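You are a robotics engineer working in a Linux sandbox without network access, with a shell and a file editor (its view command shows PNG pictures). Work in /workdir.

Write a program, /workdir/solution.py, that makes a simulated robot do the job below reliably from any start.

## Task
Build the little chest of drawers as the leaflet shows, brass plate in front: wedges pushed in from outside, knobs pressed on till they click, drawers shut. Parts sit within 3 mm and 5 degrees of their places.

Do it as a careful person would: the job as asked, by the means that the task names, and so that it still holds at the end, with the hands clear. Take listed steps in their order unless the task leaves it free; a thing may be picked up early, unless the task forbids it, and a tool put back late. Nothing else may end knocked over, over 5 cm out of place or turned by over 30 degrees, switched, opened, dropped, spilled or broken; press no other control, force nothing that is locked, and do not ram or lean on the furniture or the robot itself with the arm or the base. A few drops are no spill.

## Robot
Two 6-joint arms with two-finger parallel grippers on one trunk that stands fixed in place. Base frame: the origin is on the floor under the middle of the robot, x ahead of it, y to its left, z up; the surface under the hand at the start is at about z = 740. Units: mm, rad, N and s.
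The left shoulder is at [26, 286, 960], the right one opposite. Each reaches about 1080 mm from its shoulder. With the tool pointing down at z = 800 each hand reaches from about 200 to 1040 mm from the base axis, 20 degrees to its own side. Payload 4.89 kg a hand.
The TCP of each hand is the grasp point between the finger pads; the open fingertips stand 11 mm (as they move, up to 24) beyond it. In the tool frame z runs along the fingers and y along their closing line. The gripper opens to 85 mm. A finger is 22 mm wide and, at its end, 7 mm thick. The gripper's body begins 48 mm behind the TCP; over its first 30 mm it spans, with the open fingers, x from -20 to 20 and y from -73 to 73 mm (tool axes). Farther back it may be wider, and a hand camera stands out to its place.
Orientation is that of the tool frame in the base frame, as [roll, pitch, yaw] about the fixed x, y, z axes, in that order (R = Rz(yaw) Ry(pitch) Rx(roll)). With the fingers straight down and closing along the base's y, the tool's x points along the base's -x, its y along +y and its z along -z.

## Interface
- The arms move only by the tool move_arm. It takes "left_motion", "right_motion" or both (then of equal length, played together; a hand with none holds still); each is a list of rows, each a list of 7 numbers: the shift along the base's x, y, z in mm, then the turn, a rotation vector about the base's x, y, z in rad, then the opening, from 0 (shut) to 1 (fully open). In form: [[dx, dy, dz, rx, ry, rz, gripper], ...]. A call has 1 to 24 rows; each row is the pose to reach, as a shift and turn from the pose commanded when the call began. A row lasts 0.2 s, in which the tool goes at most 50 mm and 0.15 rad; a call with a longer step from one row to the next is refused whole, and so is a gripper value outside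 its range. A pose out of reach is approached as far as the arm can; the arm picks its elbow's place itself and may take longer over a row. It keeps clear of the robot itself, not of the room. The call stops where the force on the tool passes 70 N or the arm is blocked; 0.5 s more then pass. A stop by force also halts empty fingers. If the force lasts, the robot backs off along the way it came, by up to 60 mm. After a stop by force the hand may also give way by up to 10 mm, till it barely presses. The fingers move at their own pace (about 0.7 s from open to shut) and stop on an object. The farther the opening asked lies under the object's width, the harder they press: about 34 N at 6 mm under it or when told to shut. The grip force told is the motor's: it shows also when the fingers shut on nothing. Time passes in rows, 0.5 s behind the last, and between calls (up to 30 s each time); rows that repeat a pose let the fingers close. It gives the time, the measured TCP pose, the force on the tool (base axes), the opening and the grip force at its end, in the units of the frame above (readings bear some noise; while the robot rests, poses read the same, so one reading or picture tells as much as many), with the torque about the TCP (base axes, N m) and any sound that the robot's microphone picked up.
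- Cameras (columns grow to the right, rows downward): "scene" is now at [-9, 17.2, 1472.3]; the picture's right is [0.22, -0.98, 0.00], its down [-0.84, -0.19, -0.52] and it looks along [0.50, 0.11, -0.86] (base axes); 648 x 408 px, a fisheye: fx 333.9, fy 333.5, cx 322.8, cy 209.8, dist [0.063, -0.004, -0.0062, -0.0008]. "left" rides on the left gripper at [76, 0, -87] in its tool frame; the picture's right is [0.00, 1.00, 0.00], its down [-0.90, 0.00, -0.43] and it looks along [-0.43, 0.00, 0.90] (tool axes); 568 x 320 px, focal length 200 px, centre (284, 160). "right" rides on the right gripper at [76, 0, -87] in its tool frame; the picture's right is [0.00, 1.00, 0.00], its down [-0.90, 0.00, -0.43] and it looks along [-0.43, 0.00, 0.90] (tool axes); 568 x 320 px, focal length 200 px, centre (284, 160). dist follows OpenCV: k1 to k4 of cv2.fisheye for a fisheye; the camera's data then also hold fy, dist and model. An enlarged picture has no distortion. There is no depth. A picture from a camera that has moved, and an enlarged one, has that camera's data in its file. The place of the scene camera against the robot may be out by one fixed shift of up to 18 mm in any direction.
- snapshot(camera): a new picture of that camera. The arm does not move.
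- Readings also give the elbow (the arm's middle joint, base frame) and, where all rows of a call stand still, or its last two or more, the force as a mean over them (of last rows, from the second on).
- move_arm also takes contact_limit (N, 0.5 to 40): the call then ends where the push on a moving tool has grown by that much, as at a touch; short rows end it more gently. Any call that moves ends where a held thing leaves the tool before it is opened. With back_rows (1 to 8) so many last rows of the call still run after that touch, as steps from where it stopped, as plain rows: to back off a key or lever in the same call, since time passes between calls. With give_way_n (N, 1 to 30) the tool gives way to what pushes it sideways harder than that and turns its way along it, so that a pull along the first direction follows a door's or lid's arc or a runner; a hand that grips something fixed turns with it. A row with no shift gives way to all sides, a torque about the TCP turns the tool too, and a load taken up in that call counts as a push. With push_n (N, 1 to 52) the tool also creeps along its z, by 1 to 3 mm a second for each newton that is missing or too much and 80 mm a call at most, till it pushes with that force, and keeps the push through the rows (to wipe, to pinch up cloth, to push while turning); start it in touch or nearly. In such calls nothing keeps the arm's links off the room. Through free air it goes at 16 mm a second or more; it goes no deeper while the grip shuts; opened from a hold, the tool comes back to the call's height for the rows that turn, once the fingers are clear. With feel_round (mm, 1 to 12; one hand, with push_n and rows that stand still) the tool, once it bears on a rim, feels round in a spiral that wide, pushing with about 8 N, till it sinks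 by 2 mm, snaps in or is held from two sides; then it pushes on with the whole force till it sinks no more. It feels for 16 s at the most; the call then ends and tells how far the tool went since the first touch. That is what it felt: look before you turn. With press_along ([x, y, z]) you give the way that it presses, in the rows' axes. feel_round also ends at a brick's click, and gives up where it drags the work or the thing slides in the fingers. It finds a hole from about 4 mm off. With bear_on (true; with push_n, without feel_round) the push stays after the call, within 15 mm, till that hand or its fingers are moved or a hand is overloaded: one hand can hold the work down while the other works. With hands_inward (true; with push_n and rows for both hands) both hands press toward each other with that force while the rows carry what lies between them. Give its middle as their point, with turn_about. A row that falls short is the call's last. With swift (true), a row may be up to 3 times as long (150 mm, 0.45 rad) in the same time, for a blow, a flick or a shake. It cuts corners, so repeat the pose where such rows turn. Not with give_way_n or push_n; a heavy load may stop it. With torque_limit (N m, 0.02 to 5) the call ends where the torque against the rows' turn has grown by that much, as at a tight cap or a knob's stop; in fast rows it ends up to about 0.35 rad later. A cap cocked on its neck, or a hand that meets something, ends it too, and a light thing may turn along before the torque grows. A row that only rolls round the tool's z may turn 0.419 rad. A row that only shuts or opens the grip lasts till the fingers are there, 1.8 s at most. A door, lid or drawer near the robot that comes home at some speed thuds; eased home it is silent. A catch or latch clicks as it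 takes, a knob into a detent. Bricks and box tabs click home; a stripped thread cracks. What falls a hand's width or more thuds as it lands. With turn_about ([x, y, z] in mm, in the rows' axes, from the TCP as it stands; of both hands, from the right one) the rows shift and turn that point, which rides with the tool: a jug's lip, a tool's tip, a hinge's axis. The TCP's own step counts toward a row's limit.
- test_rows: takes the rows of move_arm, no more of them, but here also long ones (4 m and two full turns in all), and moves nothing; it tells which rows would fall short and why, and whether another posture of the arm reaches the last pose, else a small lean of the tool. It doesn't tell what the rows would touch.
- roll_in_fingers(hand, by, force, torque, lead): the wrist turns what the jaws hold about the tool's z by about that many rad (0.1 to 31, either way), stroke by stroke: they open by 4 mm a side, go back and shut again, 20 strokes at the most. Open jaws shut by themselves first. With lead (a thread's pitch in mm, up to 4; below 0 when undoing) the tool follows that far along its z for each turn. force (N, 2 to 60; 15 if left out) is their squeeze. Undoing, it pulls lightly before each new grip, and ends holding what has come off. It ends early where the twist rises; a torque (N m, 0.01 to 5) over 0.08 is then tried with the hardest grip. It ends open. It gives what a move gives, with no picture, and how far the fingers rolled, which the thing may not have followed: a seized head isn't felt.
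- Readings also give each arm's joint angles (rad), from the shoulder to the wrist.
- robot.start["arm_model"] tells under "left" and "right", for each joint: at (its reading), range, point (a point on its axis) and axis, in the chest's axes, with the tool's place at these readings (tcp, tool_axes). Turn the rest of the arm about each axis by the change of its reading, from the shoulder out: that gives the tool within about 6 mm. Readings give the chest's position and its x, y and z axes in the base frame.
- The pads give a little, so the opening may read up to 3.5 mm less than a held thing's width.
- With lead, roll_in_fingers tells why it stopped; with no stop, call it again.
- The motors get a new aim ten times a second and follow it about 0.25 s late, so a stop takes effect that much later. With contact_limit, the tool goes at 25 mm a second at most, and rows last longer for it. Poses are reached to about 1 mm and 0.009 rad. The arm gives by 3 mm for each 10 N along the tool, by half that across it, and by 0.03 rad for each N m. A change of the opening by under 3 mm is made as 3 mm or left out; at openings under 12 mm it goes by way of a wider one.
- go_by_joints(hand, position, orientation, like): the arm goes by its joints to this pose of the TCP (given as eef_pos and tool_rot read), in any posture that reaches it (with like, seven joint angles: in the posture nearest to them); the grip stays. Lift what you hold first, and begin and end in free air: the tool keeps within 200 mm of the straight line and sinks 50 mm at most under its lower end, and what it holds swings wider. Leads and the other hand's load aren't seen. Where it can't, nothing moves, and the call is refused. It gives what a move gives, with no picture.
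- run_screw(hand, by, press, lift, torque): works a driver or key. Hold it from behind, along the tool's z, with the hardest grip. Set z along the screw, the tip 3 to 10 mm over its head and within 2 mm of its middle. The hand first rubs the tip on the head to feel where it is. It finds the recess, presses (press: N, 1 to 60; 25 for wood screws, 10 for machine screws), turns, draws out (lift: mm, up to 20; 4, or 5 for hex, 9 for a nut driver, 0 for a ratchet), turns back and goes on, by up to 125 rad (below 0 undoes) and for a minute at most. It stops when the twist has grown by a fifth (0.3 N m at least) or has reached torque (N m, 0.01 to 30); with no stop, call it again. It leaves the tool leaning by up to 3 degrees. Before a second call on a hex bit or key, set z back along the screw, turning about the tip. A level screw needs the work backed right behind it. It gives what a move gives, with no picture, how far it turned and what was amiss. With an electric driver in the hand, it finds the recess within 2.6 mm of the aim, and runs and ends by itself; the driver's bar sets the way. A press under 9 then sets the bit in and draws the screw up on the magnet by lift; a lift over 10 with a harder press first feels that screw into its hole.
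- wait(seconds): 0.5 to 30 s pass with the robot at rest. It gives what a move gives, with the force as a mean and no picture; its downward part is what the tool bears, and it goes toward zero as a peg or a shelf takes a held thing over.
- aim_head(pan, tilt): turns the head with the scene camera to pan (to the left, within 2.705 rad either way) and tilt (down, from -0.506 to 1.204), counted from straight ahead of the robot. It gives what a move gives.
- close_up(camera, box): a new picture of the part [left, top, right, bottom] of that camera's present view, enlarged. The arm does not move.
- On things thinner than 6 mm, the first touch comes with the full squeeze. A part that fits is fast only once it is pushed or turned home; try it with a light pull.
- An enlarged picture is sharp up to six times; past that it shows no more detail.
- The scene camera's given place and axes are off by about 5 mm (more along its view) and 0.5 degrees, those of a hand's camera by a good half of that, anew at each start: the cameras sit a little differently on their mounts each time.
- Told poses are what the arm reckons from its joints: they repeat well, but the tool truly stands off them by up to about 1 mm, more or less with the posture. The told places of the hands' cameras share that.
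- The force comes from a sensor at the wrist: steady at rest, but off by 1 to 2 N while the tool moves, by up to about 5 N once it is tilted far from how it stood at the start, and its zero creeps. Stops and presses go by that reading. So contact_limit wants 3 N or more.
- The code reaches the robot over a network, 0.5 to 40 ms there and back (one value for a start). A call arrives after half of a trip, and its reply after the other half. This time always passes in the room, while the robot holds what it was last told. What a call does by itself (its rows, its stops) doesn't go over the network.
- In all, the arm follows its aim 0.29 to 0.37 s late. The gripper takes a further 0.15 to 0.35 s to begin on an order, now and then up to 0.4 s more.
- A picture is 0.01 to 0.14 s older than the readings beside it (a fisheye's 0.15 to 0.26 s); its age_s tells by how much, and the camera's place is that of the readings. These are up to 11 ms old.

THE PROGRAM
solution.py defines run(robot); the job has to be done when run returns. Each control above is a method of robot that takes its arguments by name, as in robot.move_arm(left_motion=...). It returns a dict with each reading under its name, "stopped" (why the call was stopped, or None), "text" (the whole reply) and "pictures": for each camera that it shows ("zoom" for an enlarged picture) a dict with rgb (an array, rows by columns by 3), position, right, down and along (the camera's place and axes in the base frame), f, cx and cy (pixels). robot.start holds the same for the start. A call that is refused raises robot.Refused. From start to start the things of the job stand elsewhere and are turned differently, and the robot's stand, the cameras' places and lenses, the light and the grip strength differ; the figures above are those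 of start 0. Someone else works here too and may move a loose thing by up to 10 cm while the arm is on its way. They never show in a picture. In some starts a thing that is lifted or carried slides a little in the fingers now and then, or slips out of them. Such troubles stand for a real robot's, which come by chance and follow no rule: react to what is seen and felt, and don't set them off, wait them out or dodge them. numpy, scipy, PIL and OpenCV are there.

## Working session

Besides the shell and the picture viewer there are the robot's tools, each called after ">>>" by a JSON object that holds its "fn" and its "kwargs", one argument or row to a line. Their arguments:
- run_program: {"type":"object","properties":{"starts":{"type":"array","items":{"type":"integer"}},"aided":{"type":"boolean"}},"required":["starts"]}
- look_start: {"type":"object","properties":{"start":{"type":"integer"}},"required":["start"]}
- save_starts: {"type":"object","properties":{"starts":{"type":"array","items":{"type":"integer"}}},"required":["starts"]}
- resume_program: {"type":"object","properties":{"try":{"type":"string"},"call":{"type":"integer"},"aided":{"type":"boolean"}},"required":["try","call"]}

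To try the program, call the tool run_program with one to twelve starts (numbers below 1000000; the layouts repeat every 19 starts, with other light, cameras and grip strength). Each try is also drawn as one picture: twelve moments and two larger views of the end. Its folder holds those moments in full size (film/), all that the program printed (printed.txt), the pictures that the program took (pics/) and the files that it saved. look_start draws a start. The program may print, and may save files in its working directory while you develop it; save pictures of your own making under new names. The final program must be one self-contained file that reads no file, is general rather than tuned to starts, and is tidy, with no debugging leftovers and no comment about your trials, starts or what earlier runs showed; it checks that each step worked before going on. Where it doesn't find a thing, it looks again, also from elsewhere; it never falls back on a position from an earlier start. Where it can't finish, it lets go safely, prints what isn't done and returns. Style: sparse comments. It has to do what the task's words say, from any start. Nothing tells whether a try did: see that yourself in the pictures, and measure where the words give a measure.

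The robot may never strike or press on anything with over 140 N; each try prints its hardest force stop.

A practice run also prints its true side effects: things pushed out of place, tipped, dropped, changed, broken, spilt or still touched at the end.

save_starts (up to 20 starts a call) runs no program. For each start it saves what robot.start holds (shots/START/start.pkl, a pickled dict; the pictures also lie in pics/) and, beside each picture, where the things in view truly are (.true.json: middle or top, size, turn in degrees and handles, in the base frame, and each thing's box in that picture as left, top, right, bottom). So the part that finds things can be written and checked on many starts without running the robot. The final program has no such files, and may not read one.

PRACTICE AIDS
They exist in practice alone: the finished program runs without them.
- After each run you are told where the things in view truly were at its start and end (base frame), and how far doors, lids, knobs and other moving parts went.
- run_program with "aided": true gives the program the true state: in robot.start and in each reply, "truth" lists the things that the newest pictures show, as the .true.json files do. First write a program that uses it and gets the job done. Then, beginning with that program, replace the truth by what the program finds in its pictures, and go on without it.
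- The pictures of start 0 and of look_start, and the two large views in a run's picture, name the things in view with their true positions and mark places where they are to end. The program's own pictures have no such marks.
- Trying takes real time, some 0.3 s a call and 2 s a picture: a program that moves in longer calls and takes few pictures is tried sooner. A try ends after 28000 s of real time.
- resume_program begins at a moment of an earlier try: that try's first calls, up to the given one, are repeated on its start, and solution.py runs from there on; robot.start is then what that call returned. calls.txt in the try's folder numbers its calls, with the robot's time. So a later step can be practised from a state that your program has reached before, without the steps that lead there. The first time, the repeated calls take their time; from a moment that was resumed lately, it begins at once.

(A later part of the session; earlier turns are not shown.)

```bash
cd /workdir && cat src/f_arm.py src/g_hand.py
```

```text
# ---------------------------------------------------------------- the arms

SPAN = 85.0
UPPER_ARM, FOREARM, WRIST_OFFSET, WRIST_LINK, TOOL_LENGTH = 425.0, 392.0, 134.0, 100.0, 242.0
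TRUNK = Body([box((-300, 166), both(560), (0, 800)), box((-200, 70), both(120), (0, 1550))])
PALM = Body([box(both(20), both(40), (-140, -48))])


def fingertip(opening):
    """How far the fingertips stand beyond the tool point."""
    return np.interp(opening, (0, 13, 30, 51, 60, 73, 85), (24.1, 24.7, 23.7, 20.9, 19.0, 15.4, 11.2))


@functools.lru_cache(None)
def gripper(least, most):
    """The room that the gripper takes at all openings between the two."""
    tip, inner, outer = fingertip(least), least / 2, most / 2
    solids = [hull(box(both(20), both(outer + 22), (tip - 45,)), box(both(20), both(max(outer + 30, 48)), (tip - 62,)),
                   box(both(20), both(62 + outer / 4), (-78,))),
              hull(ring(40, -78, 8), ring(48, -95, 8), ring(48, -140, 8)),
              hull(box((35,), both(24), (-122, -98)), box((97,), both(24), (-77,)), box((108,), both(24), (-101, -122)))]
    for side in (1, -1):
        solids += [box(both(11), (side * inner, side * (outer + 7)), (tip - 8, tip)),
                   box(both(11), (side * inner, side * (outer + 13.5)), (tip - 36, tip - 7.5)),
                   hull(box(both(11), (side * inner, side * (outer + 13.5)), (tip - 32,)),
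                        box(both(15), (side * inner, side * (outer + 30)), (tip - 43, tip - 56)))]
    return Body(solids)


@functools.lru_cache(None)
def fingers(opening):
    return Body(gripper(opening, opening).solids[3:])


class Posture:
    """The elbow-up posture of an arm for one tool pose or an array of them."""

    def __init__(self, shoulder, tools):
        side, along = np.sign(shoulder[1]), tools[..., :3, 2]
        self.shoulder, self.tools = shoulder, tools
        self.wrist = tools[..., :3, 3] - TOOL_LENGTH * along
        x, y = np.moveaxis(self.wrist - shoulder, -1, 0)[:2]
        pan = np.arctan2(y, x) + side * np.arcsin(WRIST_OFFSET / np.maximum(np.hypot(x, y), WRIST_OFFSET))
        self.outward = side * np.stack([-np.sin(pan), np.cos(pan), 0 * pan], -1)
        self.link = side * unit(np.cross(along, self.outward))
        self.line = self.wrist - WRIST_LINK * self.link + WRIST_OFFSET * self.outward - shoulder
        self.spare = UPPER_ARM + FOREARM - np.linalg.norm(self.line, axis=-1)
        self.roll = np.degrees(np.arctan2((self.link * tools[..., :3, 1]).sum(-1), -(self.link * tools[..., :3, 0]).sum(-1)))
        self.tilt = np.degrees(np.arccos(np.clip(-along[..., 2], -1, 1)))
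        self.possible = (self.spare > 10) & (self.spare < 650) & (np.abs(self.roll) < 168) & (self.tilt < 66)

    def strain(self):
        cost = 3 * np.exp(-self.spare.clip(0) / 35) + np.exp((self.spare - 610) / 25) + 0.2 * (self.roll / 120) ** 2 + (self.roll / 165) ** 10
        return np.where(self.possible, cost, np.inf)

    def arm_balls(self):
        """Centres and radii of balls that cover the arm down to the gripper."""
        length = np.linalg.norm(self.line)
        ahead = (UPPER_ARM ** 2 - FOREARM ** 2 + length ** 2) / (2 * length)
        up = np.sign(self.shoulder[1]) * unit(np.cross(self.line, self.outward))
        elbow = self.shoulder + self.line * ahead / length + up * np.sqrt(max(UPPER_ARM ** 2 - ahead ** 2, 0))
        end, inward, along = self.shoulder + self.line, -WRIST_OFFSET * self.outward, self.tools[:3, 2]
        links = [(self.shoulder + inward, elbow + inward, 80, 8), (elbow + inward, elbow, 70, 3), (elbow, end, 52, 9),
                 (end - 0.1 * inward, end + inward, 50, 5), (end + inward - 20 * self.link, self.wrist, 50, 4),
                 (self.wrist - 20 * along, self.wrist + 100 * along, 48, 5)]
        return np.vstack([np.c_[np.linspace(a, b, count), np.full(count, radius)] for a, b, radius, count in links])

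    def balls(self, opening):
        hand = np.array([(0, 0, -105, 50), (0, 0, -62, 32), (80, 0, -99, 38), (48, 0, -110, 28)]
                        + [ball for y in (1, -1) for ball in ((0, y * 46, -62, 32), (0, y * (opening / 2 + 14), -25, 26),
                                                              (0, y * (opening / 2 + 5), 8, 20))], float)
        return np.vstack([self.arm_balls(), np.c_[place(self.tools, hand[:, :3]), hand[:, 3]]])


def ball_gap(some, others):
    return (cdist(some[:, :3], others[:, :3]) - some[:, 3:] - others[:, 3]).min()


def straight(a, b, length=45.0, angle=7.5):
    """Poses from a, left out, to b, in steps of at most that length and angle."""
    distance, degrees = gap_between(a, b)
    count, step = int(max(distance / length, degrees / angle)) + 1, step_between(a, b)
    return [moved(a, step * (i + 1) / count) for i in range(count)]


class Room:
    """The free room for one hand among the things, the table, the wall behind it and the other arm."""
    ENOUGH = 20.0

    def __init__(self, hand, table, things, other_arm=None):
        self.hand, self.table, self.other_arm = hand, table, other_arm
        self.clouds = [place(pose, shape.cloud).T.astype(np.float32) for shape, pose in things]
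        self.bounds = np.array([(*place(pose, shape.middle), shape.radius) for shape, pose in things]).reshape(-1, 4)

    def near(self, point, reach):
        close = np.linalg.norm(self.bounds[:, :3] - point, axis=1) < self.bounds[:, 3] + reach
        return np.hstack([self.clouds[i] for i in np.flatnonzero(close)] + [np.zeros((3, 0), np.float32)])

    def body_gap(self, body, pose, enough=ENOUGH):
        back = inv(pose).astype(np.float32)
        points = back[:3, :3] @ self.near(place(pose, body.middle), body.radius + enough) + back[:3, 3:]
        return body.gap_to(points, min(enough, place(pose, body.corners)[:, 2].min() - TABLE + 1.1))

    def tightness(self, body, pose):
        """A cost that grows as the body comes near to the things."""
        back = inv(pose).astype(np.float32)
        points = back[:3, :3] @ self.near(place(pose, body.middle), body.radius + 6) + back[:3, 3:]
        return 1.5 * np.exp(1 - body.gap_to(points, 6) / 1.5)

    def arm_gap(self, tool):
        """The arm's least gap, less a margin for what the balls leave out."""
        posture = Posture(self.hand.shoulder, tool)
        if not posture.possible:
            return -np.inf
        balls = posture.balls(SPAN / 2)
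        wrist = balls[17:-10]
        gaps = [(wrist[:, 2] - wrist[:, 3]).min() - TABLE - 15, -(TRUNK.depth(balls[17:, :3]) + balls[17:, 3]).max() - 10]
        if self.table is not None:
            gaps.append((self.table.high[1] - place(inv(self.table.pose), balls[:, :3])[:, 1] - balls[:, 3]).min())
        if self.other_arm is not None:
            gaps.append(ball_gap(balls, self.other_arm) - 5)
        points = self.near(posture.wrist, 200).T[::6]
        if len(points):
            gaps.append((cdist(wrist[:, :3], points).min(1) - wrist[:, 3]).min() - 8)
        return min(gaps)

    def gap(self, tool, body, load=None):
        return min(self.body_gap(body, tool), self.arm_gap(tool), self.body_gap(load[0], tool @ load[1]) if load else np.inf)

    def clears(self, tool, body):
        return self.body_gap(body, tool, 1.6) > 1.5 and self.arm_gap(tool) > 1.5

    def swing(self, a, b):
        """Poses from a to b on a straight line, the tool turning as the wrist's joints do."""
        rolls = [Posture(self.hand.shoulder, pose).roll for pose in (a, b)]
        poses = [a]
        for share in np.linspace(0, 1, 2 + int(max(abs(rolls[1] - rolls[0]), gap_between(a, b)[1]) / 25))[1:]:
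            pose = a + share * (b - a)
            along = unit(pose[:3, 2])
            across = unit(np.cross(along, X))
            pose[:3, :3] = np.c_[np.cross(across, along), across, along]
            poses.append(pose @ turn(Z, np.interp(share, (0, 1), rolls) - Posture(self.hand.shoulder, pose).roll))
        path, last, travelled = [], a, 0.0
        fine = [pose for p, q in zip(poses, poses[1:]) for pose in straight(p, q, 10, 1.7)]
        for before, pose in zip([a] + fine, fine):
            if np.any(np.array(gap_between(last, pose)) > (48, 8.3)):
                path.append(before)
                last = before
        return path + [b]

    def path(self, a, b, body, load=None):
        """A free way from a to b that rises no higher than it must."""
        ends = min(self.gap(a, body, load), self.gap(b, body, load))
        kinds = (np.clip(ends - 1, 8, 14), max(a[2, 3], b[2, 3])), (4, max(a[2, 3], b[2, 3])), (np.clip(ends - 1, 1, 4), 0)
        for (need, level), height, pull in itertools.product(kinds, (0, 30, 60, 100, 150, 210, 280), (0, 90, 200)):
            tops = [shift(*(pull * unit((self.hand.shoulder - pose[:3, 3]) * (1, 1, 0)))) @ raised(pose, max(level - pose[2, 3], 0) + height)
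                    for pose in (a, b)]
            if not Posture(self.hand.shoulder, np.array(tops)).possible.all():
                continue
            middle = self.swing(*tops)
            checks = (pose for p, q in zip(tops[:1] + middle, middle) for pose in straight(p, q, 4 * need + 18, 9))
            if all(self.gap(pose, body, load) > need for pose in itertools.chain(tops, checks)):
                note('  path', need, level, height, pull) if need <= 4 else None
                legs = straight(a, tops[0], 24), straight(tops[1], b, 24)
                if all(self.gap(pose, body, load) > min(ends - 1, need, 6) for pose in legs[0] + legs[1]):
                    return straight(a, tops[0]) + middle + straight(tops[1], b)
        raise Failed(f'no free way for the {self.hand.name} hand')


class Link:
    """The robot and its latest readings."""

    def __init__(self, robot):
        self.robot, self.readings, self.rested, self.clicks = robot, robot.start, True, 0

    def call(self, name, **arguments):
        count_call()
        try:
            reply = getattr(self.robot, name)(**arguments)
        except self.robot.Refused as refusal:
            raise Failed(f'the robot refused: {refusal}') from None
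        truly(reply, name)
        self.clicks += any(line.startswith('heard') and ('snap' in line or 'click' in line) for line in reply['text'].splitlines())
        if 'left_eef_pos' in reply:
            self.readings = {key: value for key, value in reply.items() if key not in ('pictures', 'truth')}
            self.rested = name == 'wait'
        return reply

    def rest(self):
        """Lets the arms creep to their end, so that the readings go with the next picture."""
        if not self.rested:
            self.call('wait', seconds=0.6)

    def close_up(self, camera, box):
        return self.call('close_up', camera=camera, box=[int(round(edge)) for edge in box])['pictures']['zoom']


class Head:
    """The head's camera, whose told place is put right by what the hands see."""
    DOUBT = np.array([12, 12, 5, 0.008, 0.008, 0.008])

    def __init__(self, link):
        self.link, self.view, self.rise, self.error, self.anchors = link, None, 0.0, np.zeros(6), {}

    def look(self):
        self.link.call('aim_head', pan=0.0, tilt=0.9)
        self.link.rest()
        self.view = View(stitched([self.link.close_up('scene', (left, top, left + 190, top + 190))
                                   for left in (138, 318) for top in (25, 205)]))
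        self.view.colours = Colours(self.view, table_tint(self.view.rgb))
        return self.amend(self.error)

    def amend(self, error):
        self.error, self.view.pose = error, moved(raised(self.view.told, self.rise), error)
        return self.view

    def learn(self, things):
        """Learns from the things that are sure, and shifts the others to match."""
        seen = [thing for thing in things if thing.pixel is not None]
        self.anchors.update({thing: np.r_[thing.pixel, thing.middle] for thing in seen if thing.sure})
        pairs = np.reshape(list(self.anchors.values()), (-1, 5))

        def misses(error):
            return np.r_[error / self.DOUBT, (self.amend(error).project(pairs[:, 2:]) - pairs[:, :2]).ravel()]

        self.amend(least_squares(misses, self.error, x_scale=self.DOUBT, loss='soft_l1', f_scale=2.0).x)
        for thing in seen:
            if not thing.sure:
                thing.pose = shift(*self.view.on_plane(thing.pixel, thing.middle[2]) - thing.middle) @ thing.pose


class Hand:
    def __init__(self, link, name):
        start = link.robot.start
        self.link, self.name = link, name
        self.shoulder = np.add(start['chest position'], start['arm_model'][name]['point'][0])
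        self.berth = shift(360, np.sign(self.shoulder[1]) * 450, 1100) @ pointing()
        self.camera = View(start['pictures'][name])
        self.mount = inv(self.pose) @ self.camera.told
        self.lens, self.tint = None, None
        self.aim, self.opening = self.pose, SPAN
        self.thing, self.grip, self.hold, self.source = None, None, None, None
        self.way_out, self.mishaps = None, collections.Counter()

    def reading(self, name):
        return np.array(self.link.readings[f'{self.name}_{name}'], float)

    @property
    def pose(self):
        pose = shift(*self.reading('eef_pos'))
        pose[:3, :3] = Rotation.from_euler('xyz', self.reading('tool_rot')).as_matrix()
        return pose

    @property
    def width(self):
        return float(self.reading('grip_width'))

    @property
    def body(self):
        width = round(self.width if self.thing else self.opening)
        return gripper(width, width)

    @property
    def load(self):
        return (self.thing.shape, self.grip) if self.thing else None

    def balls(self):
        return Posture(self.shoulder, self.pose).balls(self.width)

    def holds(self):
        return self.width > 2.5

    def follow(self, poses, opening=None, loaded=False, **options):
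        """Moves through the poses; tells whether a touch ended the move."""
        self.opening = self.opening if opening is None else opening
        for first in range(0, len(poses), 20):
            part = poses[first:first + 20]
            rows = [[*map(float, step_between(self.aim, pose)), float(np.clip(self.opening / SPAN, 0, 1))] for pose in part]
            reply = self.link.call('move_arm', **{f'{self.name}_motion': rows}, **options)
            heard(reply)
            astray = gap_between(self.pose, part[-1])[0] > (25 if loaded else 6)
            self.aim = self.pose if reply['stopped'] or astray or 'push_n' in options else part[-1]
            if self.thing and (not self.holds() or 'left the tool' in (reply['stopped'] or '')):
                raise Failed(f'the {self.thing.kind} slipped out of the {self.name} hand')
            if options and (reply['stopped'] or astray):
                return True
            if reply['stopped'] or astray:
                raise Failed(f"the {self.name} hand was stopped: {reply['stopped'] or 'it fell short'}")
        return False

    def glide(self, pose, opening=None, pace=24.0, **options):
        return self.follow(straight(self.aim, pose, pace) + [pose], opening, **options)

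    def corrected(self, pose):
        """The aim that takes out the arm's present lag on the way to the pose."""
        return moved(pose, step_between(self.pose, self.aim))

    def settle(self, pose, tolerance=0.45, **options):
        if self.glide(pose, **options):
            raise Failed(f'the {self.name} hand met something on its way')
        for _ in range(3):
            distance, angle = gap_between(self.pose, pose)
            if distance < tolerance and angle < 0.2:
                break
            self.follow([self.corrected(pose)] * 2)

    def withdraw(self):
        """Leaves a tight place, or one at which the hand presses."""
        if self.way_out is not None:
            pose, self.way_out = self.way_out, None
            self.glide(pose, pace=10, loaded=True)
            self.aim = self.aim if gap_between(self.aim, self.pose)[0] < 3 else self.pose

    def feel_in(self, start, end, force, nudges, tolerance=3.5):
        """Goes from start to end, with one nudge after the other where it meets a rim; tells whether it got there."""
        for k, nudge in enumerate(nudges):
            self.settle(nudge @ start, **({} if k else {'contact_limit': 10}))
            self.glide(self.corrected(nudge @ end), pace=3, contact_limit=force)
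            note('   feel', step_between(nudge @ end, self.pose)[:3], self.reading('ft_force'))
            if gap_between(self.pose, nudge @ end)[0] < tolerance:
                return True
        return False

    def press(self, direction, force, depth):
        """Pushes on by up to the depth till it meets that force, then gives way till it barely presses."""
        free = self.reading('ft_force')
        self.glide(shift(*depth * direction) @ self.aim, pace=1.2, contact_limit=force)
        for _ in range(4):
            load = (free - self.reading('ft_force')) @ direction
            note('   press', load)
            if load < 2.5:
                break
            self.follow([shift(*-direction * load / 4.5) @ self.aim], loaded=True)
        self.aim = self.pose

    def set_fingers(self, opening):
        self.follow([self.aim], opening)

    def equip(self, view, tool, width=None):
        """Notes in the view what the hand itself hides."""
        view.blockers = [(fingers(round(width or self.width)), tool, 0.3), (PALM, tool, 0.0)]
        return view

    def imagined(self, tool, width=None):
        """The camera's view from that tool pose, with no picture in it."""
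        view = copy.copy(self.camera)
        view.pose = tool @ self.mount
        return self.equip(view, tool, width)

    def look(self, points=None):
        """A picture, enlarged to the points if there are any."""
        self.link.rest()
        if points is None:
            picture = self.link.call('snapshot', camera=self.name)['pictures'][self.name]
        else:
            pixels, size = self.imagined(self.pose).project(points), self.camera.size
            box = np.clip([pixels.min(0) - 3, pixels.max(0) + 3], 0, size)
            half = np.maximum((box[1] - box[0]) / 2, size / 11)
            middle = np.clip(box.mean(0), half, size - half)
            picture = self.link.close_up(self.name, np.r_[middle - half, middle + half])
        view = View({**picture, 'position': place(self.pose, self.mount[:3, 3])}, LEVEL if self.lens is None else self.lens)
        if self.tint is None:
            self.tint = table_tint(view.rgb)
        view.colours = Colours(view, self.tint)
        return self.equip(view, self.pose)
```

```bash
cd /workdir && cat src/h_grasp.py
```

```text
# ---------------------------------------------------------------- grasps

class Hold:
    """A way to pinch a part: along an axis through a point, which lies so deep in the pads and so far off their middle."""

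    def __init__(self, point, axis, width, depths, slides=(0,), play=10.0, cost=0.0):
        self.width, self.opening = width, min(width + play, SPAN)
        self.body = gripper(round(width + 3.2, 1), self.opening)
        self.tips = box(both(11), both(width / 2), (fingertip(width),))
        grips, costs = [], []
        for closing, angle in itertools.product((axis, -axis), range(0, 360, 5)):
            along = place(turn(axis, angle), np.roll(np.abs(axis), 1))
            frame = shift(*point)
            frame[:3, :3] = np.c_[np.cross(closing, along), closing, along]
            for depth, slide in itertools.product(depths, slides):
                grips.append(frame @ shift(-slide, 0, depth - fingertip(width)))
                costs.append(cost + 0.2 * abs(depth - depths[0]) + 0.05 * abs(slide))
        self.grips, self.costs = np.array(grips), np.array(costs)


SIDE_HOLDS = [Hold((0, 0, 102), X, 12, (14, 9)), Hold((0, 0, 100), Y, 36, (4, 1, -2), (0, -4, 4), cost=4)]
HOLDS = {
    'plinth': [Hold((x, -1, 0), X, 51.4, (6,), play=5.6) for x in both(32)],
    'rack': [Hold((x, 0, 0), X, 46.6, (6,), play=6.3) for x in both(30)],
    'knob block': [Hold((0, 0, -6), axis, 68, (6,), (0, -12, 12), play=9) for axis in (X, Y)],
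    'left side': SIDE_HOLDS,
    'right side': SIDE_HOLDS,
    'partition': [Hold((0, 0, 70), X, 12, (12, 7)), Hold((0, 0, 68), Y, 80, (4, 1, -2), (0, -4, 4), cost=4)],
    'back': [Hold((x, 0, 71), Y, 6, (12, 7, 3), play=10, cost=0.03 * abs(x) - 0.6) for x in (*both(22), *both(32), *both(43))],
    'cover': [Hold((0, 0, 24), Y, 16, (9, 6, 3), play=14)],
    'wedge': [Hold((-15, 0, 7), Y, 14, (2, 3.5, 0.5), (0, -3, 3, -5, 5)), Hold((0, 0, 4), X, 43.9, (1, -1), cost=1)],
    'shelf': [Hold((0, -27, 4), X, 58.3, (3.3, 2.3, 1.3, 0.3), play=9),
              Hold((0, 0, 4), X, 58.3, (3.3,), cost=0.3), Hold((0, 0, 4), Y, 80, (3.3,), cost=2)],
    'drawer': [Hold((0, -27, 24), X, 50.9, (8, 3, 0), play=9), Hold((0, 0, 21), X, 50.9, (6, 0), cost=0.3),
               Hold((0, 27, 24), X, 50.9, (6, 0), cost=1), Hold((0, 0, 18), Y, 80, (3, -3), cost=2)],
    'knob': [Hold((0, 0, 12.5), X, 15, (7, 5.5, 4, 2.5), (0, -2, 2, -4, 4, -6, 6), play=8),
             Hold((0, 0, 12.5), X, 15, (1.6, 1.1), (0, 1.4, 2.2, 2.8), play=8, cost=1.3),
             Hold((0, 0, 5), Z, 26, (5, 3), (0, -3, 3, -6, 6), play=7, cost=1)],
}

# Turns that leave a part as it was.
ALIKE = collections.defaultdict(lambda: [LEVEL], {
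    'partition': [LEVEL, turn(Z, 180)], 'back': [LEVEL, turn(Z, 180)], 'cover': [LEVEL, turn(Z, 180)],
    'shelf': [a @ b for a in (LEVEL, turn(Z, 180)) for b in (LEVEL, shift(z=8) @ turn(Y, 180))],
    'knob': [turn(Z, angle) for angle in range(0, 360, 15)],
})

# How a part goes in. How far short of home it meets the chest, is surely inside, and is let go;
# the lean of the tool towards the chest; the play above its bed; the force that tells of a rim.
Fitting = collections.namedtuple('Fitting', 'run inside short lean play force')
FITTINGS = {
    **dict.fromkeys(('left side', 'right side', 'partition'), Fitting(13, -1.5, 0, 0, 0, 16)),
    'back': Fitting(86, 78.5, 0, 0, 0, 16), 'cover': Fitting(33, -1.5, 0, 0, 0, 20), 'wedge': Fitting(30, 13, 13, 15, 1.2, 6),
    'shelf': Fitting(80, 69, 38, 10, 0.35, 6), 'drawer': Fitting(90, 69, 42, 20, 0.35, 6), 'knob': Fitting(8, 2, 0, 40, 0, 5),
}
# Where the fingertips push a part home.
FACES = {'wedge': (-21.9, 0, 6.5), 'shelf': (0, -40, 4), 'drawer': (0, -40, 12), 'knob': (0, 0, 18)}
HOVER = 45.0
FIRM = 12.0

Plan = collections.namedtuple('Plan', 'hand thing hold grip alike goal cost')


def backed(tool, distance):
    return tool @ shift(z=-distance)


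def grasp_plan(scene, hands, things, goals, way=-Z, lean=0, run=0, goal_costs=0.0):
    """The cheapest way for one of the hands to take one of the things and bring it to one of the goals, or None.

    Going in at a goal takes a run along the way."""
    kind, goals, options = things[0].kind, np.array(goals), []
    for hand, hold in itertools.product(hands, HOLDS[kind]):
        puts = Posture(hand.shoulder, goals[:, None] @ hold.grips)
        if way[2] < -0.5:
            off = puts.tilt / 25
        else:
            off = np.degrees(np.arccos(np.clip(puts.tools[..., :3, 2] @ pointing(heading_of(way), lean)[:3, 2], -1, 1))) / 12
        camera_ahead = puts.tools[..., :3, 0] @ (way * (1, 1, 0)) > 0.1
        put_costs = puts.strain() + np.where(off < 3, off ** 2, np.inf) + (1 + lean / 8) * camera_ahead
        put_costs += np.reshape(goal_costs, (-1, 1))
        usable = np.flatnonzero(np.isfinite(put_costs.min(0)))
        for thing in things:
            picks = Posture(hand.shoulder, (thing.pose @ np.array(ALIKE[kind]))[:, None] @ hold.grips[usable])
            pick_costs = picks.strain() + (picks.tilt / 45) ** 2 + 2 * hand.mishaps[kind]
            pick_costs[(picks.tools[..., 2, :3] @ hold.tips.T).min(-1) + picks.tools[..., 2, 3] < TABLE + 0.5] = np.inf
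            totals = hold.costs[usable] + pick_costs.min(0) + put_costs[:, usable].min(0)
            options += [(totals[k], hand, thing, hold, usable[k], pick_costs[:, k], put_costs[:, usable[k]])
                        for k in np.flatnonzero(np.isfinite(totals))]

    @functools.lru_cache(None)
    def room(hand, *without):
        other = hands[hand is hands[0]]
        return Room(hand, scene.table, scene.besides(*without), Posture(other.shoulder, other.berth).balls(SPAN))

    @functools.lru_cache(None)
    def can_put(hand, thing, hold, i, goal):
        passing = [goals[goal], *straight(goals[goal], shift(*-way * (run + 20)) @ goals[goal], 20)]
        tools = [pose @ hold.grips[i] for pose in passing] + [backed(goals[goal] @ hold.grips[i], 30)]
        return (all(room(hand, thing, *scene.riders(thing)).clears(tool, hold.body) for tool in tools)
                and (not run or all(room(hand, thing, *scene.all('plinth')).body_gap(thing.shape, pose, 2) > 1 for pose in passing)))

    def can_pick(hand, thing, hold, i, alike):
        tool = thing.pose @ ALIKE[kind][alike] @ hold.grips[i]
        return all(room(hand).clears(pose, hold.body) for pose in (tool, backed(tool, 15), backed(tool, HOVER), raised(tool, 30), raised(tool, 70)))

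    def first(costs, most, fits):
        return next((k for k in np.argsort(costs)[:most] if np.isfinite(costs[k]) and fits(k)), None)

    best = None
    for total, hand, thing, hold, i, pick_costs, put_costs in sorted(options, key=lambda option: option[0])[:2000]:
        if best and total > best.cost - 0.5:
            break
        goal = first(put_costs, 3, functools.partial(can_put, hand, thing, hold, i))
        alike = None if goal is None else first(pick_costs, 12, functools.partial(can_pick, hand, thing, hold, i))
        if alike is not None:
            ends = thing.pose @ ALIKE[kind][alike], goals[goal]
            cost = hold.costs[i] + pick_costs[alike] + put_costs[goal] + sum(
                room(hand, thing, *scene.riders(thing)).tightness(hold.body, end @ hold.grips[i]) for end in ends)
            if not best or cost < best.cost:
                best = Plan(hand, thing, hold, hold.grips[i], ALIKE[kind][alike], goal, cost)
    return best


def distances(thing, spots, heading, *areas):
    """How far the thing is from rectangles (middle, half size) laid at each of the spots."""
    points = place(thing.pose, thing.shape.points[::1 + len(thing.shape.points) // 100])
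    local = place(turn(Z, -heading), points[None] - spots[:, None])[..., :2]
    return [np.linalg.norm((np.abs(local - middle) - half).clip(0), axis=2).min(1) for middle, half in areas]


def best_site(scene, hands):
    """Where the chest stands with its front towards the robot and room to work, and the parts that are in the way there."""
    chest = scene.all('plinth')[0]
    spots = box(np.arange(500, 800, 12), np.arange(-160, 340, 12), (TABLE + 18,))
    tools = [(0, shift(-90, 0, 115) @ pointing(0, 15)), (0, shift(64, 0, 180) @ pointing(90)),
             (1, shift(90, 0, 115) @ pointing(180, 15)), (1, shift(-32, -70, 30) @ pointing(90, 42)),
             (1, shift(-32, -90, 80) @ pointing(90, 10))]
    upright = [shift(x, 0, 30) @ pointing(heading) for x in both(32) for heading in both(90)]
    best = np.inf, None, []
    for heading in np.arange(min(heading_of(scene.table.pose[:3, 0]), -90) - 10, -64, 7.5):
        sites = np.array([shift(*spot) for spot in spots]) @ turn(Z, heading)
        cost = 0.002 * np.linalg.norm(spots - chest.pose[:3, 3], axis=1)
        cost += sum(Posture(hands[side].shoulder, sites @ tool).strain() for side, tool in tools)
        cost += np.min([Posture(hand.shoulder, chest.pose @ grip).strain() + Posture(hand.shoulder, sites @ grip).strain()
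                        for hand in hands for grip in upright], axis=0)
        for corners, least in ((box(both(96), both(56), (0,)), 25), (box(both(60), (-140,), (0,)), -200)):
            margin = scene.table.margin(spots[:, None] + place(turn(Z, heading), corners)).min(1)
            cost += np.where(margin > least, 2 * np.exp(-margin.clip(-40) / 40), np.inf)
        hindrances = {}
        for thing in scene.things:
            if thing is not chest:
                beside, ahead = distances(thing, spots, heading, ((0, 0), (96, 56)), ((0, -120), (65, 65)))
                weight, reach = {'leaflet': (5, 45), 'cover': (2, 20)}.get(thing.kind, (4, 25))
                hindrance = np.where(beside > 10, weight * np.exp(-beside / reach), np.inf)
                hindrance += {'cover': 0, 'drawer': 2, 'wedge': 0.5}.get(thing.kind, 6) * np.exp(-ahead / 15)
                if thing.kind in ('drawer', 'wedge', 'shelf', 'cover'):
                    hindrances[thing] = hindrance
                    hindrance = hindrance.clip(max=3)
                cost += hindrance
        i = cost.argmin()
        if cost[i] < best[0]:
            best = cost[i], sites[i], [thing for thing, hindrance in hindrances.items() if hindrance[i] > 3]
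    note('site', best[0], [t.kind for t in best[2]])
    if best[1] is None:
        raise Failed('there is no room for the chest')
    return best[1:]
```

```bash
cd /workdir && sed -n 1,240p src/i_crew.py
```

```text
# ---------------------------------------------------------------- the crew

TROUBLES = Failed, ValueError, cv2.error


def swollen(thing, margin):
    """Corners of the thing's box, grown sideways."""
    corners = place(thing.pose, thing.shape.corners)
    return (corners[:, None] + box(both(margin), both(margin), (0,))).reshape(-1, 3)


def nudges(frame, way, size=1.1):
    """Small shifts across a way that is given in the frame's axes, the first of them none."""
    steps = np.array([(0, 0), (0, 1), (0, -1), (1, 0), (-1, 0), (1, 1), (-1, -1), (1, -1), (-1, 1)])
    return [shift(*step) for step in size * steps @ frame[:3, :3].T[np.abs(way) < 0.5]]


class Crew:
    """Both hands and the head: getting about, looking and handling."""

    def __init__(self, robot):
        self.link = Link(robot)
        self.head = Head(self.link)
        self.hands = [Hand(self.link, name) for name in ('left', 'right')]
        self.scene = Scene()
        self.lost_at, self.streak, self.slid = None, 0, set()

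    @property
    def chest(self):
        if not self.scene.all('plinth'):
            raise Failed('the plinth is not to be seen')
        return self.scene.all('plinth')[0]

    def other(self, hand):
        return self.hands[hand is self.hands[0]]

    def forget(self, thing):
        self.scene.things.remove(thing)
        self.lost_at = thing.middle
        return Failed(f'the {thing.kind} is not where it was')

    # ---- getting about

    def room(self, hand, *without):
        return Room(hand, self.scene.table, self.scene.besides(*without), self.other(hand).balls())

    def room_beside(self, hand, passing):
        """The room that is left for the hand while the other one passes through the poses."""
        other = self.other(hand)
        busy = np.vstack([Posture(other.shoulder, pose).balls(other.width + 10) for pose in passing + [other.pose]])
        held = [(other.thing.shape, other.pose @ other.grip)] if other.thing else []
        return Room(hand, self.scene.table, self.scene.besides() + held, busy)

    def travel(self, hand, pose, opening=None):
        """Takes the hand to the pose; the fingers close before they set out, or open once they are there."""
        if opening is not None and opening < hand.opening:
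            hand.set_fingers(opening)
        hand.follow(self.room(hand).path(hand.aim, pose, hand.body, hand.load) + [pose])
        if opening is not None and opening > hand.opening:
            hand.set_fingers(opening)

    def park(self, hand):
        if gap_between(hand.pose, hand.berth)[0] > 10:
            self.travel(hand, hand.berth)

    def make_way(self, hand):
        try:
            self.park(self.other(hand))
        except Failed:
            self.park(hand)
            self.park(self.other(hand))

    def park_both(self):
        self.make_way(self.hands[0])
        self.park(self.hands[0])

    # ---- looking

    def overview(self):
        """Brings what is known up to date from the head's camera; returns the things found anew."""
        self.park_both()
        head, scene, known = self.head, self.scene, list(self.scene.things)
        view = head.look()
        if scene.table is None:
            rough = Scene(Table(view))
            rough.find_leaflet(view)
            for pose in rough.search(view, 'plinth', rise=15):
                fit = Fit([view], SHAPES['plinth'], pose, leeway((30, 30, 30), (0, 0, 2)), search=False)
                head.rise = TABLE + 18 - fit.pose[2, 3]
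            scene.table = Table(head.amend(head.error))
        scene.review(view)
        scene.discover(view)
        for thing in scene.things:
            if thing not in known:
                thing.pixel = view.project(thing.middle)
        for thing in known:
            if thing not in scene.things:
                head.anchors.pop(thing, None)
                self.lost_at = thing.middle
        show('overview', view, scene.besides())
        note('missing', {k: scene.missing(k) for k in scene.wanted if scene.missing(k)}, 'gone', [t.kind for t in known if t not in scene.things])
        head.learn(scene.things)
        return [thing for thing in scene.things if thing not in known]

    def viewpoint(self, hand, point, heading, tilt, distance):
        """A free tool pose near the one wished for from which the camera sees the point."""
        room = self.room(hand)
        for farther, lean, aside in itertools.product((0, 50), (tilt, tilt - 15, tilt + 15), (0, 20, -20, 45, -45)):
            tool = pointing(heading + aside, lean)
            sight = place(tool @ turn(Y, -17), Z)
            tool = shift(*(point - (distance + farther) * sight - place(tool, hand.mount[:3, 3]))) @ tool
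            if room.gap(tool, hand.body) > 15 and Posture(hand.shoulder, tool).strain() < 2:
                return tool
        return None

    def visit(self, point, tilt, distance, heading=None):
        """Takes an empty hand to look at the point; returns that hand, or None."""
        for hand in sorted(self.hands, key=lambda hand: np.linalg.norm(point - hand.shoulder)):
            if not hand.thing:
                self.make_way(hand)
                tool = self.viewpoint(hand, point, heading_of(point - hand.shoulder) if heading is None else heading, tilt, distance)
                if tool is not None:
                    with contextlib.suppress(Failed):
                        self.travel(hand, tool)
                        return hand
        return None

    def confirm(self, thing):
        """Keeps a thing that the head has found only if a hand sees it too."""
        hand = self.visit(thing.middle, 5, 240 + thing.shape.radius)
        if hand is None:
            self.scene.things.remove(thing)
        else:
            with contextlib.suppress(Failed):
                self.inspect(hand, thing)

    def hunt(self):
        """Looks with the hands' cameras for what is missing, first round where something was lost."""
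        scene, spots = self.scene, box(np.arange(300, 1000, 170), np.arange(-510, 600, 170), (TABLE,))
        hints = [self.lost_at, *(block.middle for block in scene.all('knob block') if scene.missing('knob')), (600, 0)]
        centre = next(np.r_[hint[:2], TABLE] for hint in hints if hint is not None)
        spots = sorted(spots[scene.table.margin(spots) > -30], key=lambda spot: np.linalg.norm(spot - centre))
        for spot, heading in [(centre, heading + 25 * self.streak) for heading in (-25, -115, 65)] + [(spot, None) for spot in spots]:
            if not any(scene.missing(kind) > 0 for kind in COLOUR if kind != 'leaflet'):
                return
            hand = self.visit(spot, 5, 300, heading)
            if hand:
                view = hand.look(spot + box(both(115), both(115), (0,)))
                scene.discover(view, close=True)
                show('hunt', view, scene.besides())

    def calibrate(self, hand):
        """Finds how the hand's camera sits on its mount, from several views of the plinth."""
        self.make_way(hand)
        chest, sightings = self.chest, []
        for aside, tilt, distance in ((0, 5, 290), (-95, 15, 230), (0, 30, 220), (95, 15, 230)):
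            tool = self.viewpoint(hand, chest.middle, heading_of(chest.middle - hand.shoulder) + aside, tilt, distance)
            if tool is None:
                continue
            self.travel(hand, tool)
            slack = 10 if self.head.anchors else 28
            view = hand.look(swollen(chest, slack + 5))
            fit = Fit([view], chest.shape, chest.pose, leeway((slack, slack, 10), (1, 1, 3)), self.scene.besides(chest))
            show('calibrate', view, [(chest.shape, fit.pose)])
            if self.scene.sureness(view, chest, fit) < 0.5:
                raise self.forget(chest)
            if not chest.sure:
                chest.pose, chest.sure = shift(*(fit.pose - chest.pose)[:2, 3]) @ chest.pose, True
                self.head.learn(self.scene.things)
            sightings.append((view, fit))
        if len(sightings) < 2:
            raise Failed(f'the {hand.name} hand cannot get a view of the plinth')
        lens, pose, discord = calibrated(sightings, [2.5, 2.5, 5, 0.005, 0.005, 0.005], TABLE + 18)
        note('lens', hand.name, len(sightings), step_between(LEVEL, lens) * [1, 1, 1, 57, 57, 57], pose[:3, 3], discord)
        if discord > 8:
            raise self.forget(chest)
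        hand.lens, chest.pose = lens, pose
        self.head.learn(self.scene.things)
        self.scene.table = Table(self.head.view)

    def inspect(self, hand, thing):
        """Takes the poses of the thing and its neighbours from the hand's camera."""
        slack = 7 if self.head.anchors or thing.sure else 26
        view = hand.look(swollen(thing, slack + 23))
        spread = leeway((slack, slack, 1.5), (0.3, 0.3, 0 if thing.spins else 8))
        fits = [Fit([view], thing.shape, pose, spread, self.scene.besides(thing)) for pose in thing.rockings()]
        merits = [self.scene.sureness(view, thing, fit) * (1 - 0.1 * k) for k, fit in enumerate(fits)]
        fit = fits[np.argmax(merits)]
        note('  inspect', thing.kind, np.array(merits), fit.count, step_between(thing.pose, fit.pose) * [1, 1, 1, 57, 57, 57])
        if max(merits) < 0.4:
            trouble = self.forget(thing)
            self.scene.mirages += [] if thing.sure else [thing]
            if thing.shape.radius < 30:
                self.scene.discover(view, close=True)
            show('lost ' + thing.kind, view, self.scene.besides() + [(thing.shape, thing.pose)])
            raise trouble
        self.scene.move(thing, fit.pose)
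        thing.sure = True
        self.head.learn(self.scene.things)
        self.scene.touch_up(view, thing)
        show('inspect ' + thing.kind, view, self.scene.besides())

    def watch(self, hand, passing, thing, rank=0):
        """Takes the hand to where its camera best adds to what the other one sees of a part."""
        worker, room, chest = self.other(hand), self.room_beside(hand, passing), self.chest
        shape, pose = thing.shape, worker.pose @ worker.grip if worker.thing else thing.pose
        point, options = place(pose, shape.middle) - 0.3 * shape.radius * Z, []
        own = edge_slopes(worker.imagined(worker.pose), shape, pose, self.scene.besides(thing))
        for heading, (tilt, above), distance in itertools.product(range(0, 360, 20), ((10, 10), (30, 5), (45, 0)), (230, 310)):
            tool = pointing(heading, tilt)
            sight = place(tool @ turn(Y, -25 - above), Z)
            tool = shift(*(point - distance * sight - place(tool, hand.mount[:3, 3]))) @ tool
            strain = Posture(hand.shoulder, tool).strain()
            if strain < 2.5 and room.gap(tool, gripper(SPAN, SPAN)) > 18:
                view = hand.imagined(tool, SPAN)
                view.blockers.append((worker.body, worker.pose, 0.0))
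                part = edge_slopes(view, shape, pose, self.scene.besides(thing))
                base = edge_slopes(view, SHAPES['plinth'], chest.pose, self.scene.besides(chest, thing) + [(shape, pose)])
                if len(part) >= 35:
                    options.append((np.log([doubt_left(np.vstack([own, part])), doubt_left(base)]) @ (0.5, 0.25) + 0.15 * strain, tool))
        note('  watch', len(options), np.array(sorted(option[0] for option in options)[:3]))
        tools = [tool for _, tool in sorted(options, key=lambda option: option[0])[:7]]
        for tool in np.roll(tools, -rank, axis=0):
            with contextlib.suppress(Failed):
                return self.travel(hand, tool, SPAN)
        self.park(hand)

    def measure(self, hand, thing, slot, shifts, turns, frame, slips=((), ())):
        """Takes the poses of a part and of the chest, either of which may have made one of its slips, from the hands' pictures.

        Tells whether the other hand saw the part."""
        chest, views = self.chest, {}
        near, around = place(chest.pose @ slot, thing.shape.corners), place(chest.pose, chest.shape.points)
        points = np.vstack([place(thing.pose, thing.shape.corners), near, around[cdist(around, near).min(1) < 45]])
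        for k, eye in enumerate((hand, self.other(hand))):
            view = eye.imagined(eye.pose)
            if k == 0 or view.shows(points).mean() > 0.6 and np.linalg.norm(view.eye - thing.middle) < 400:
                views[k] = eye.look(points)
                views[k].blockers.append((self.other(eye).body, self.other(eye).pose, 0.0))
```

```bash
cd /workdir && sed -n 241,470p src/i_crew.py
```

```text
        pair, rest, fits = (thing, chest), self.scene.besides(thing, chest), {}
        guesses, lever = [thing.pose, chest.pose], (thing.pose - frame)[:3, 3]
        wide = leeway(np.maximum(shifts, 3), np.maximum(turns, 1), frame, lever), leeway((14, 14, 3), (0.5, 0.5, 4))
        for i in (1, 0):
            found = self.scene.pinpoint(views, pair[i], rest + [(pair[1 - i].shape, pair[1 - i].pose)], slips[i], wide[i])
            if not found:
                for k in views: show(f'lost {pair[i].kind} {k}', views[k], [(one.shape, one.pose) for one in pair])
                raise Failed(f'the {pair[i].kind} is not to be seen')
            for k, fit in found.items():
                fits[k, i], pair[i].pose = fit, fit.pose
        spreads = [leeway(shifts, turns, frame, lever), leeway((14, 14, 1), (0.2, 0.2, 4))]
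        poses = reconciled(views, fits, guesses, spreads)
        fits = {(k, i): Fit([views[k]], pair[i].shape, poses[k, i], CLOSE, rest + [(pair[1 - i].shape, poses[k, 1 - i])], search=False)
                for k, i in fits}
        poses = reconciled(views, fits, guesses, spreads)
        thing.pose, chest.pose, chest.pixel, chest.sure = poses[0, 0], poses[0, 1], None, True
        note('  measure', (step_between(guesses[0], thing.pose) * [1, 1, 1, 57, 57, 57]).round(1), step_between(guesses[1], chest.pose)[:3].round(1), step_between(poses[0, 0], poses[1, 0])[:3].round(1))
        for k in views: show(f'{thing.kind} {k}', views[k], [(pair[i].shape, poses[k, i]) for i in (0, 1)])
        return (1, 0) in fits

    def examine(self, hand, slot, shoves=()):
        """Measures how the fingers hold their part, which takes the other hand's view; tells whether that showed it."""
        self.link.rest()
        thing, pinch, slack = hand.thing, hand.pose @ shift(z=16), 9 + 4 * min(self.streak, 2)
        slips = [shift(z=-12)] + [pinch @ turn(Y, angle) @ inv(pinch) for angle in (*both(14), *both(28))]
        for starts in ((slips, shoves), ((), ()), ((), ())):
            before = thing.pose = hand.pose @ hand.grip
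            seen = self.measure(hand, thing, slot, (slack, 1, slack), (0.8, 8, 0.8), pinch, starts)
            if not seen:
                thing.pose = before
            hand.grip = inv(hand.pose) @ thing.pose
            if np.all(np.array(gap_between(before, thing.pose)) < 4):
                break
        return seen

    # ---- handling

    def grasp(self, plan):
        hand, thing, hold = plan.hand, plan.thing, plan.hold
        note('take', thing.kind, hand.name, plan.cost, thing.pose[:3, 3])
        self.make_way(hand)
        hand.mishaps[thing.kind] += 1
        self.travel(hand, backed(thing.pose @ plan.alike @ plan.grip, HOVER), hold.opening)
        hand.mishaps[thing.kind] -= 1
        self.inspect(hand, thing)
        tool = thing.pose @ plan.alike @ plan.grip
        if self.room(hand).body_gap(hold.body, tool) < 0.3:
            raise Failed(f'the fingers have no room at the {thing.kind}')
        hand.hold, hand.way_out, thing.pixel = hold, backed(tool, HOVER), None
        hand.settle(backed(tool, 22), 0.6)
        hand.glide(hand.corrected(tool), pace=5, contact_limit=6)
        note('  at grasp', step_between(tool, hand.pose)[:3], hand.reading('ft_force'))
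        if gap_between(hand.pose, tool)[0] > 2.5:
            hand.mishaps[thing.kind] += 1
            raise self.forget(thing)
        # Shutting on nothing would drive the fingertips into the table.
        hand.set_fingers(max(hold.width - 7, 0))
        note('  width', hand.width, hand.reading('ft_force'))
        if not hand.holds() or not -4.5 < hand.width - hold.width < 3.5:
            hand.set_fingers(hold.opening)
            hand.mishaps[thing.kind] += 1
            raise self.forget(thing)
        hand.grip = shift(*place(inv(hand.pose), tool[:3, 3]) * (1, 0, 1)) @ inv(plan.grip)
        hand.thing, hand.source, hand.way_out, hand.opening = thing, thing.pose @ plan.alike, None, 0
        self.scene.remove(thing)

    def take(self, plan):
        self.grasp(plan)
        plan.hand.glide(raised(plan.hand.aim, 30), pace=10)

    def let_go(self, hand):
        thing, thing.pose = hand.thing, hand.pose @ hand.grip
        hand.thing, hand.way_out = None, backed(hand.aim, HOVER)
        self.scene.add(thing)
        hand.set_fingers(hand.hold.opening)
        hand.withdraw()

    def set_down(self, hand, pose):
        thing, tool = hand.thing, pose @ inv(hand.grip)
        self.make_way(hand)
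        self.travel(hand, raised(tool, 25))
        hand.way_out = hand.aim
        in_seat = any(gap_between(seat, pose)[0] < 10 for seat in self.scene.seats(thing.kind))
        hand.feel_in(raised(tool, 25), raised(tool, -2), 6, nudges(pose, Z) if in_seat else [LEVEL], 6.5)
        note('  down', (hand.pose @ hand.grip)[2, 3] - pose[2, 3], hand.reading('ft_force'))
        self.let_go(hand)
        thing.pose = pose
        self.inspect(hand, thing)

    def bring(self, plan, pose):
        """Carries a thing to the pose; the rack or the block is slid there, once at most, with what stands in it."""
        hand, thing = plan.hand, plan.thing
        if thing.kind not in SEATS:
            self.take(plan)
            return self.set_down(hand, pose)
        riders = {part: inv(thing.pose) @ part.pose for part in self.scene.riders(thing)}
        self.grasp(plan)
        self.slid.add(thing.kind)
        try:
            hand.follow(straight(hand.aim, pose @ inv(hand.grip), 4, 2), contact_limit=15)
            note('  dragged', step_between(pose, hand.pose @ hand.grip) * [1, 1, 1, 57, 57, 57], hand.reading('ft_force'))
        finally:
            self.let_go(hand)
            for part, seat in riders.items():
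                part.pose, part.pixel = thing.pose @ seat, None
        self.inspect(hand, thing)

    def carry(self, thing, poses):
        plan = grasp_plan(self.scene, self.hands, [thing], poses)
        if plan is None:
            raise Failed(f'there is no way to move the {thing.kind}')
        self.bring(plan, poses[plan.goal])

    def free_spots(self, thing, site):
        """A few spots on the table with room round them, clear of the chest's site and within reach of both hands."""
        spots = box(np.arange(330, 800, 15), np.arange(-400, 400, 15), (TABLE,))
        spots = spots[self.scene.table.margin(spots) > thing.shape.radius + 20]
        taken = self.scene.besides(thing) + [(SHAPES['cover'], site @ shift(y=y)) for y in (0, -110)]
        points = np.vstack([place(pose, shape.cloud[::8]) for shape, pose in taken] + [self.scene.clutter(self.head.view)])
        room = cdist(spots[:, :2], points[:, :2]).min(1) - thing.shape.radius
        reach = np.max([np.linalg.norm((spots - hand.shoulder)[:, :2], axis=1) for hand in self.hands], axis=0)
        cost = 4 * np.exp(-room / 30) + np.exp((reach - 860) / 50) + 0.002 * np.linalg.norm(spots - thing.middle, axis=1)
        chosen = []
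        for i in np.argsort(cost):
            if room[i] > 8 and len(chosen) < 2 and all(np.linalg.norm(spots[i] - spot) > 90 for spot in chosen):
                chosen.append(spots[i])
        if not chosen:
            raise Failed(f'there is no room for the {thing.kind}')
        return chosen

    def laid_out(self, thing, rest, level=TABLE):
        """Poses of the thing, turned so, at free spots and with all headings."""
        return [shift(*spot[:2]) @ turn(Z, heading) @ resting(thing.shape, rest, level)
                for spot in self.free_spots(thing, self.chest.pose) for heading in range(0, 360, 30)]

    def other_poses(self, thing):
        """Lists of poses to which the thing might be brought, the easiest list first."""
        middle = shift(*thing.middle[:2])
        if thing.kind not in SEATS:
            return [self.laid_out(thing, rest) for rest in [thing.pose] + RESTS.get(thing.kind, [])[:3]]
        room = Room(None, None, self.scene.besides(thing, *self.scene.riders(thing)))
        steps = [np.zeros(3)] + [place(turn(Z, heading), 34 * X) for heading in range(0, 360, 45)]
        poses = [shift(*step) @ middle @ turn(Z, angle) @ inv(middle) @ thing.pose for step in steps for angle in (0, -12, 12, -22, 22)]
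        poses = [pose for pose in poses[1:] if self.scene.table.margin(place(pose, thing.shape.corners)).min() > 5
                 and all(room.body_gap(thing.shape, raised(one, 6), 6) > 4 for one in straight(thing.pose, pose, 12))]
        return [poses] if poses and thing.kind not in self.slid else []

    def rearrange(self, mover, cost_of, limit):
        """Brings the mover to where the cost is lowest, if that and the move stay under the limit; tells whether it did."""
        home = mover.pose
        if grasp_plan(self.scene, self.hands, [mover], [home]) is None:
            return False
        for poses in self.other_poses(mover):
            costs = []
            for pose in poses:
                self.scene.move(mover, pose)
                costs.append(cost_of())
            self.scene.move(mover, home)
            plan = grasp_plan(self.scene, self.hands, [mover], poses, goal_costs=costs)
            note('  rearrange', mover.kind, limit, min(costs), plan and plan.cost)
            if plan and plan.cost < limit:
                self.bring(plan, poses[plan.goal])
                return True
            if plan:
                break
        return False

    def ease(self, thing, judge, limit):
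        """Moves the thing, the rack that it stands in, or the block that crowds it, for a plan cheaper than the limit."""
        def cost_of_plan():
            plan = judge([thing])
            return plan.cost if plan else np.inf

        def crowding():
            return 8 * np.exp(block.shape.depth(place(inv(block.pose) @ thing.pose, thing.shape.cloud)).max() / 15)

        if thing.spins and thing.pose[2, 2] < 0:
            # No grip turns a knob from its head onto its side, so it is set down at a slant and tips over.
            self.carry(thing, self.laid_out(thing, turn(X, 115), TABLE + 5))
            return True
        for holder in self.scene.things:
            if thing in self.scene.riders(holder):
                return self.rearrange(holder, cost_of_plan, limit)
        for block in self.scene.all('knob block'):
            if crowding() > 4 and self.rearrange(block, crowding, limit):
                return True
        return self.rearrange(thing, cost_of_plan, limit)

    def eased_plan(self, things, judge):
        """The judge's plan for one of the things, after up to two moves that make it easier."""
        for moves in range(3):
            plan = judge(things)
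            limit = plan.cost - 1 if plan else np.inf
            if limit < 4.5 or moves == 2 or not any(self.ease(thing, judge, limit) for thing in things):
                return plan

    def steady(self, hand, passing):
        """Holds the chest down by its handle, clear of the other hand's poses; tells whether there was room for that."""
        top, room, options = self.chest.pose @ shift(z=HEIGHT + 34), self.room_beside(hand, passing), []
        for heading, tilt, spin in itertools.product(range(0, 360, 30), (0, 20, 35, 48), range(0, 360, 90)):
            tool = pointing(heading, tilt) @ turn(Z, spin)
            tips = place(tool, box(both(11), both(7), (fingertip(0),)))
            tool = shift(*top[:3, 3] - tips[tips[:, 2] < tips[:, 2].min() + 0.1].mean(0)) @ tool
            posture = Posture(hand.shoulder, tool)
            if posture.possible:
                crowding = 8 * np.exp(-ball_gap(posture.balls(0), room.other_arm) / 25)
                options.append((posture.strain() + (tilt / 30) ** 2 + crowding, tool))
        free = (tool for _, tool in sorted(options, key=lambda option: option[0]) if room.gap(raised(tool, 8), gripper(0, 0)) > 6)
        for tool in itertools.islice(free, 6):
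            try:
                self.travel(hand, raised(tool, 18), 0)
            except Failed:
                continue
            hand.way_out = raised(tool, 30)
            hand.glide(raised(tool, -8), pace=4, contact_limit=6)
            if hand.pose[2, 3] < tool[2, 3] - 6:
                raise Failed('the fingers did not meet the handle')
            hand.follow([hand.aim] * 12, push_n=32, press_along=[0.0, 0.0, -1.0], bear_on=True)
            note('  steady', step_between(tool, hand.pose)[:3], hand.reading('ft_force'), Posture(hand.shoulder, tool).tilt)
            return True
        note('  NO STEADY')
        return False
```

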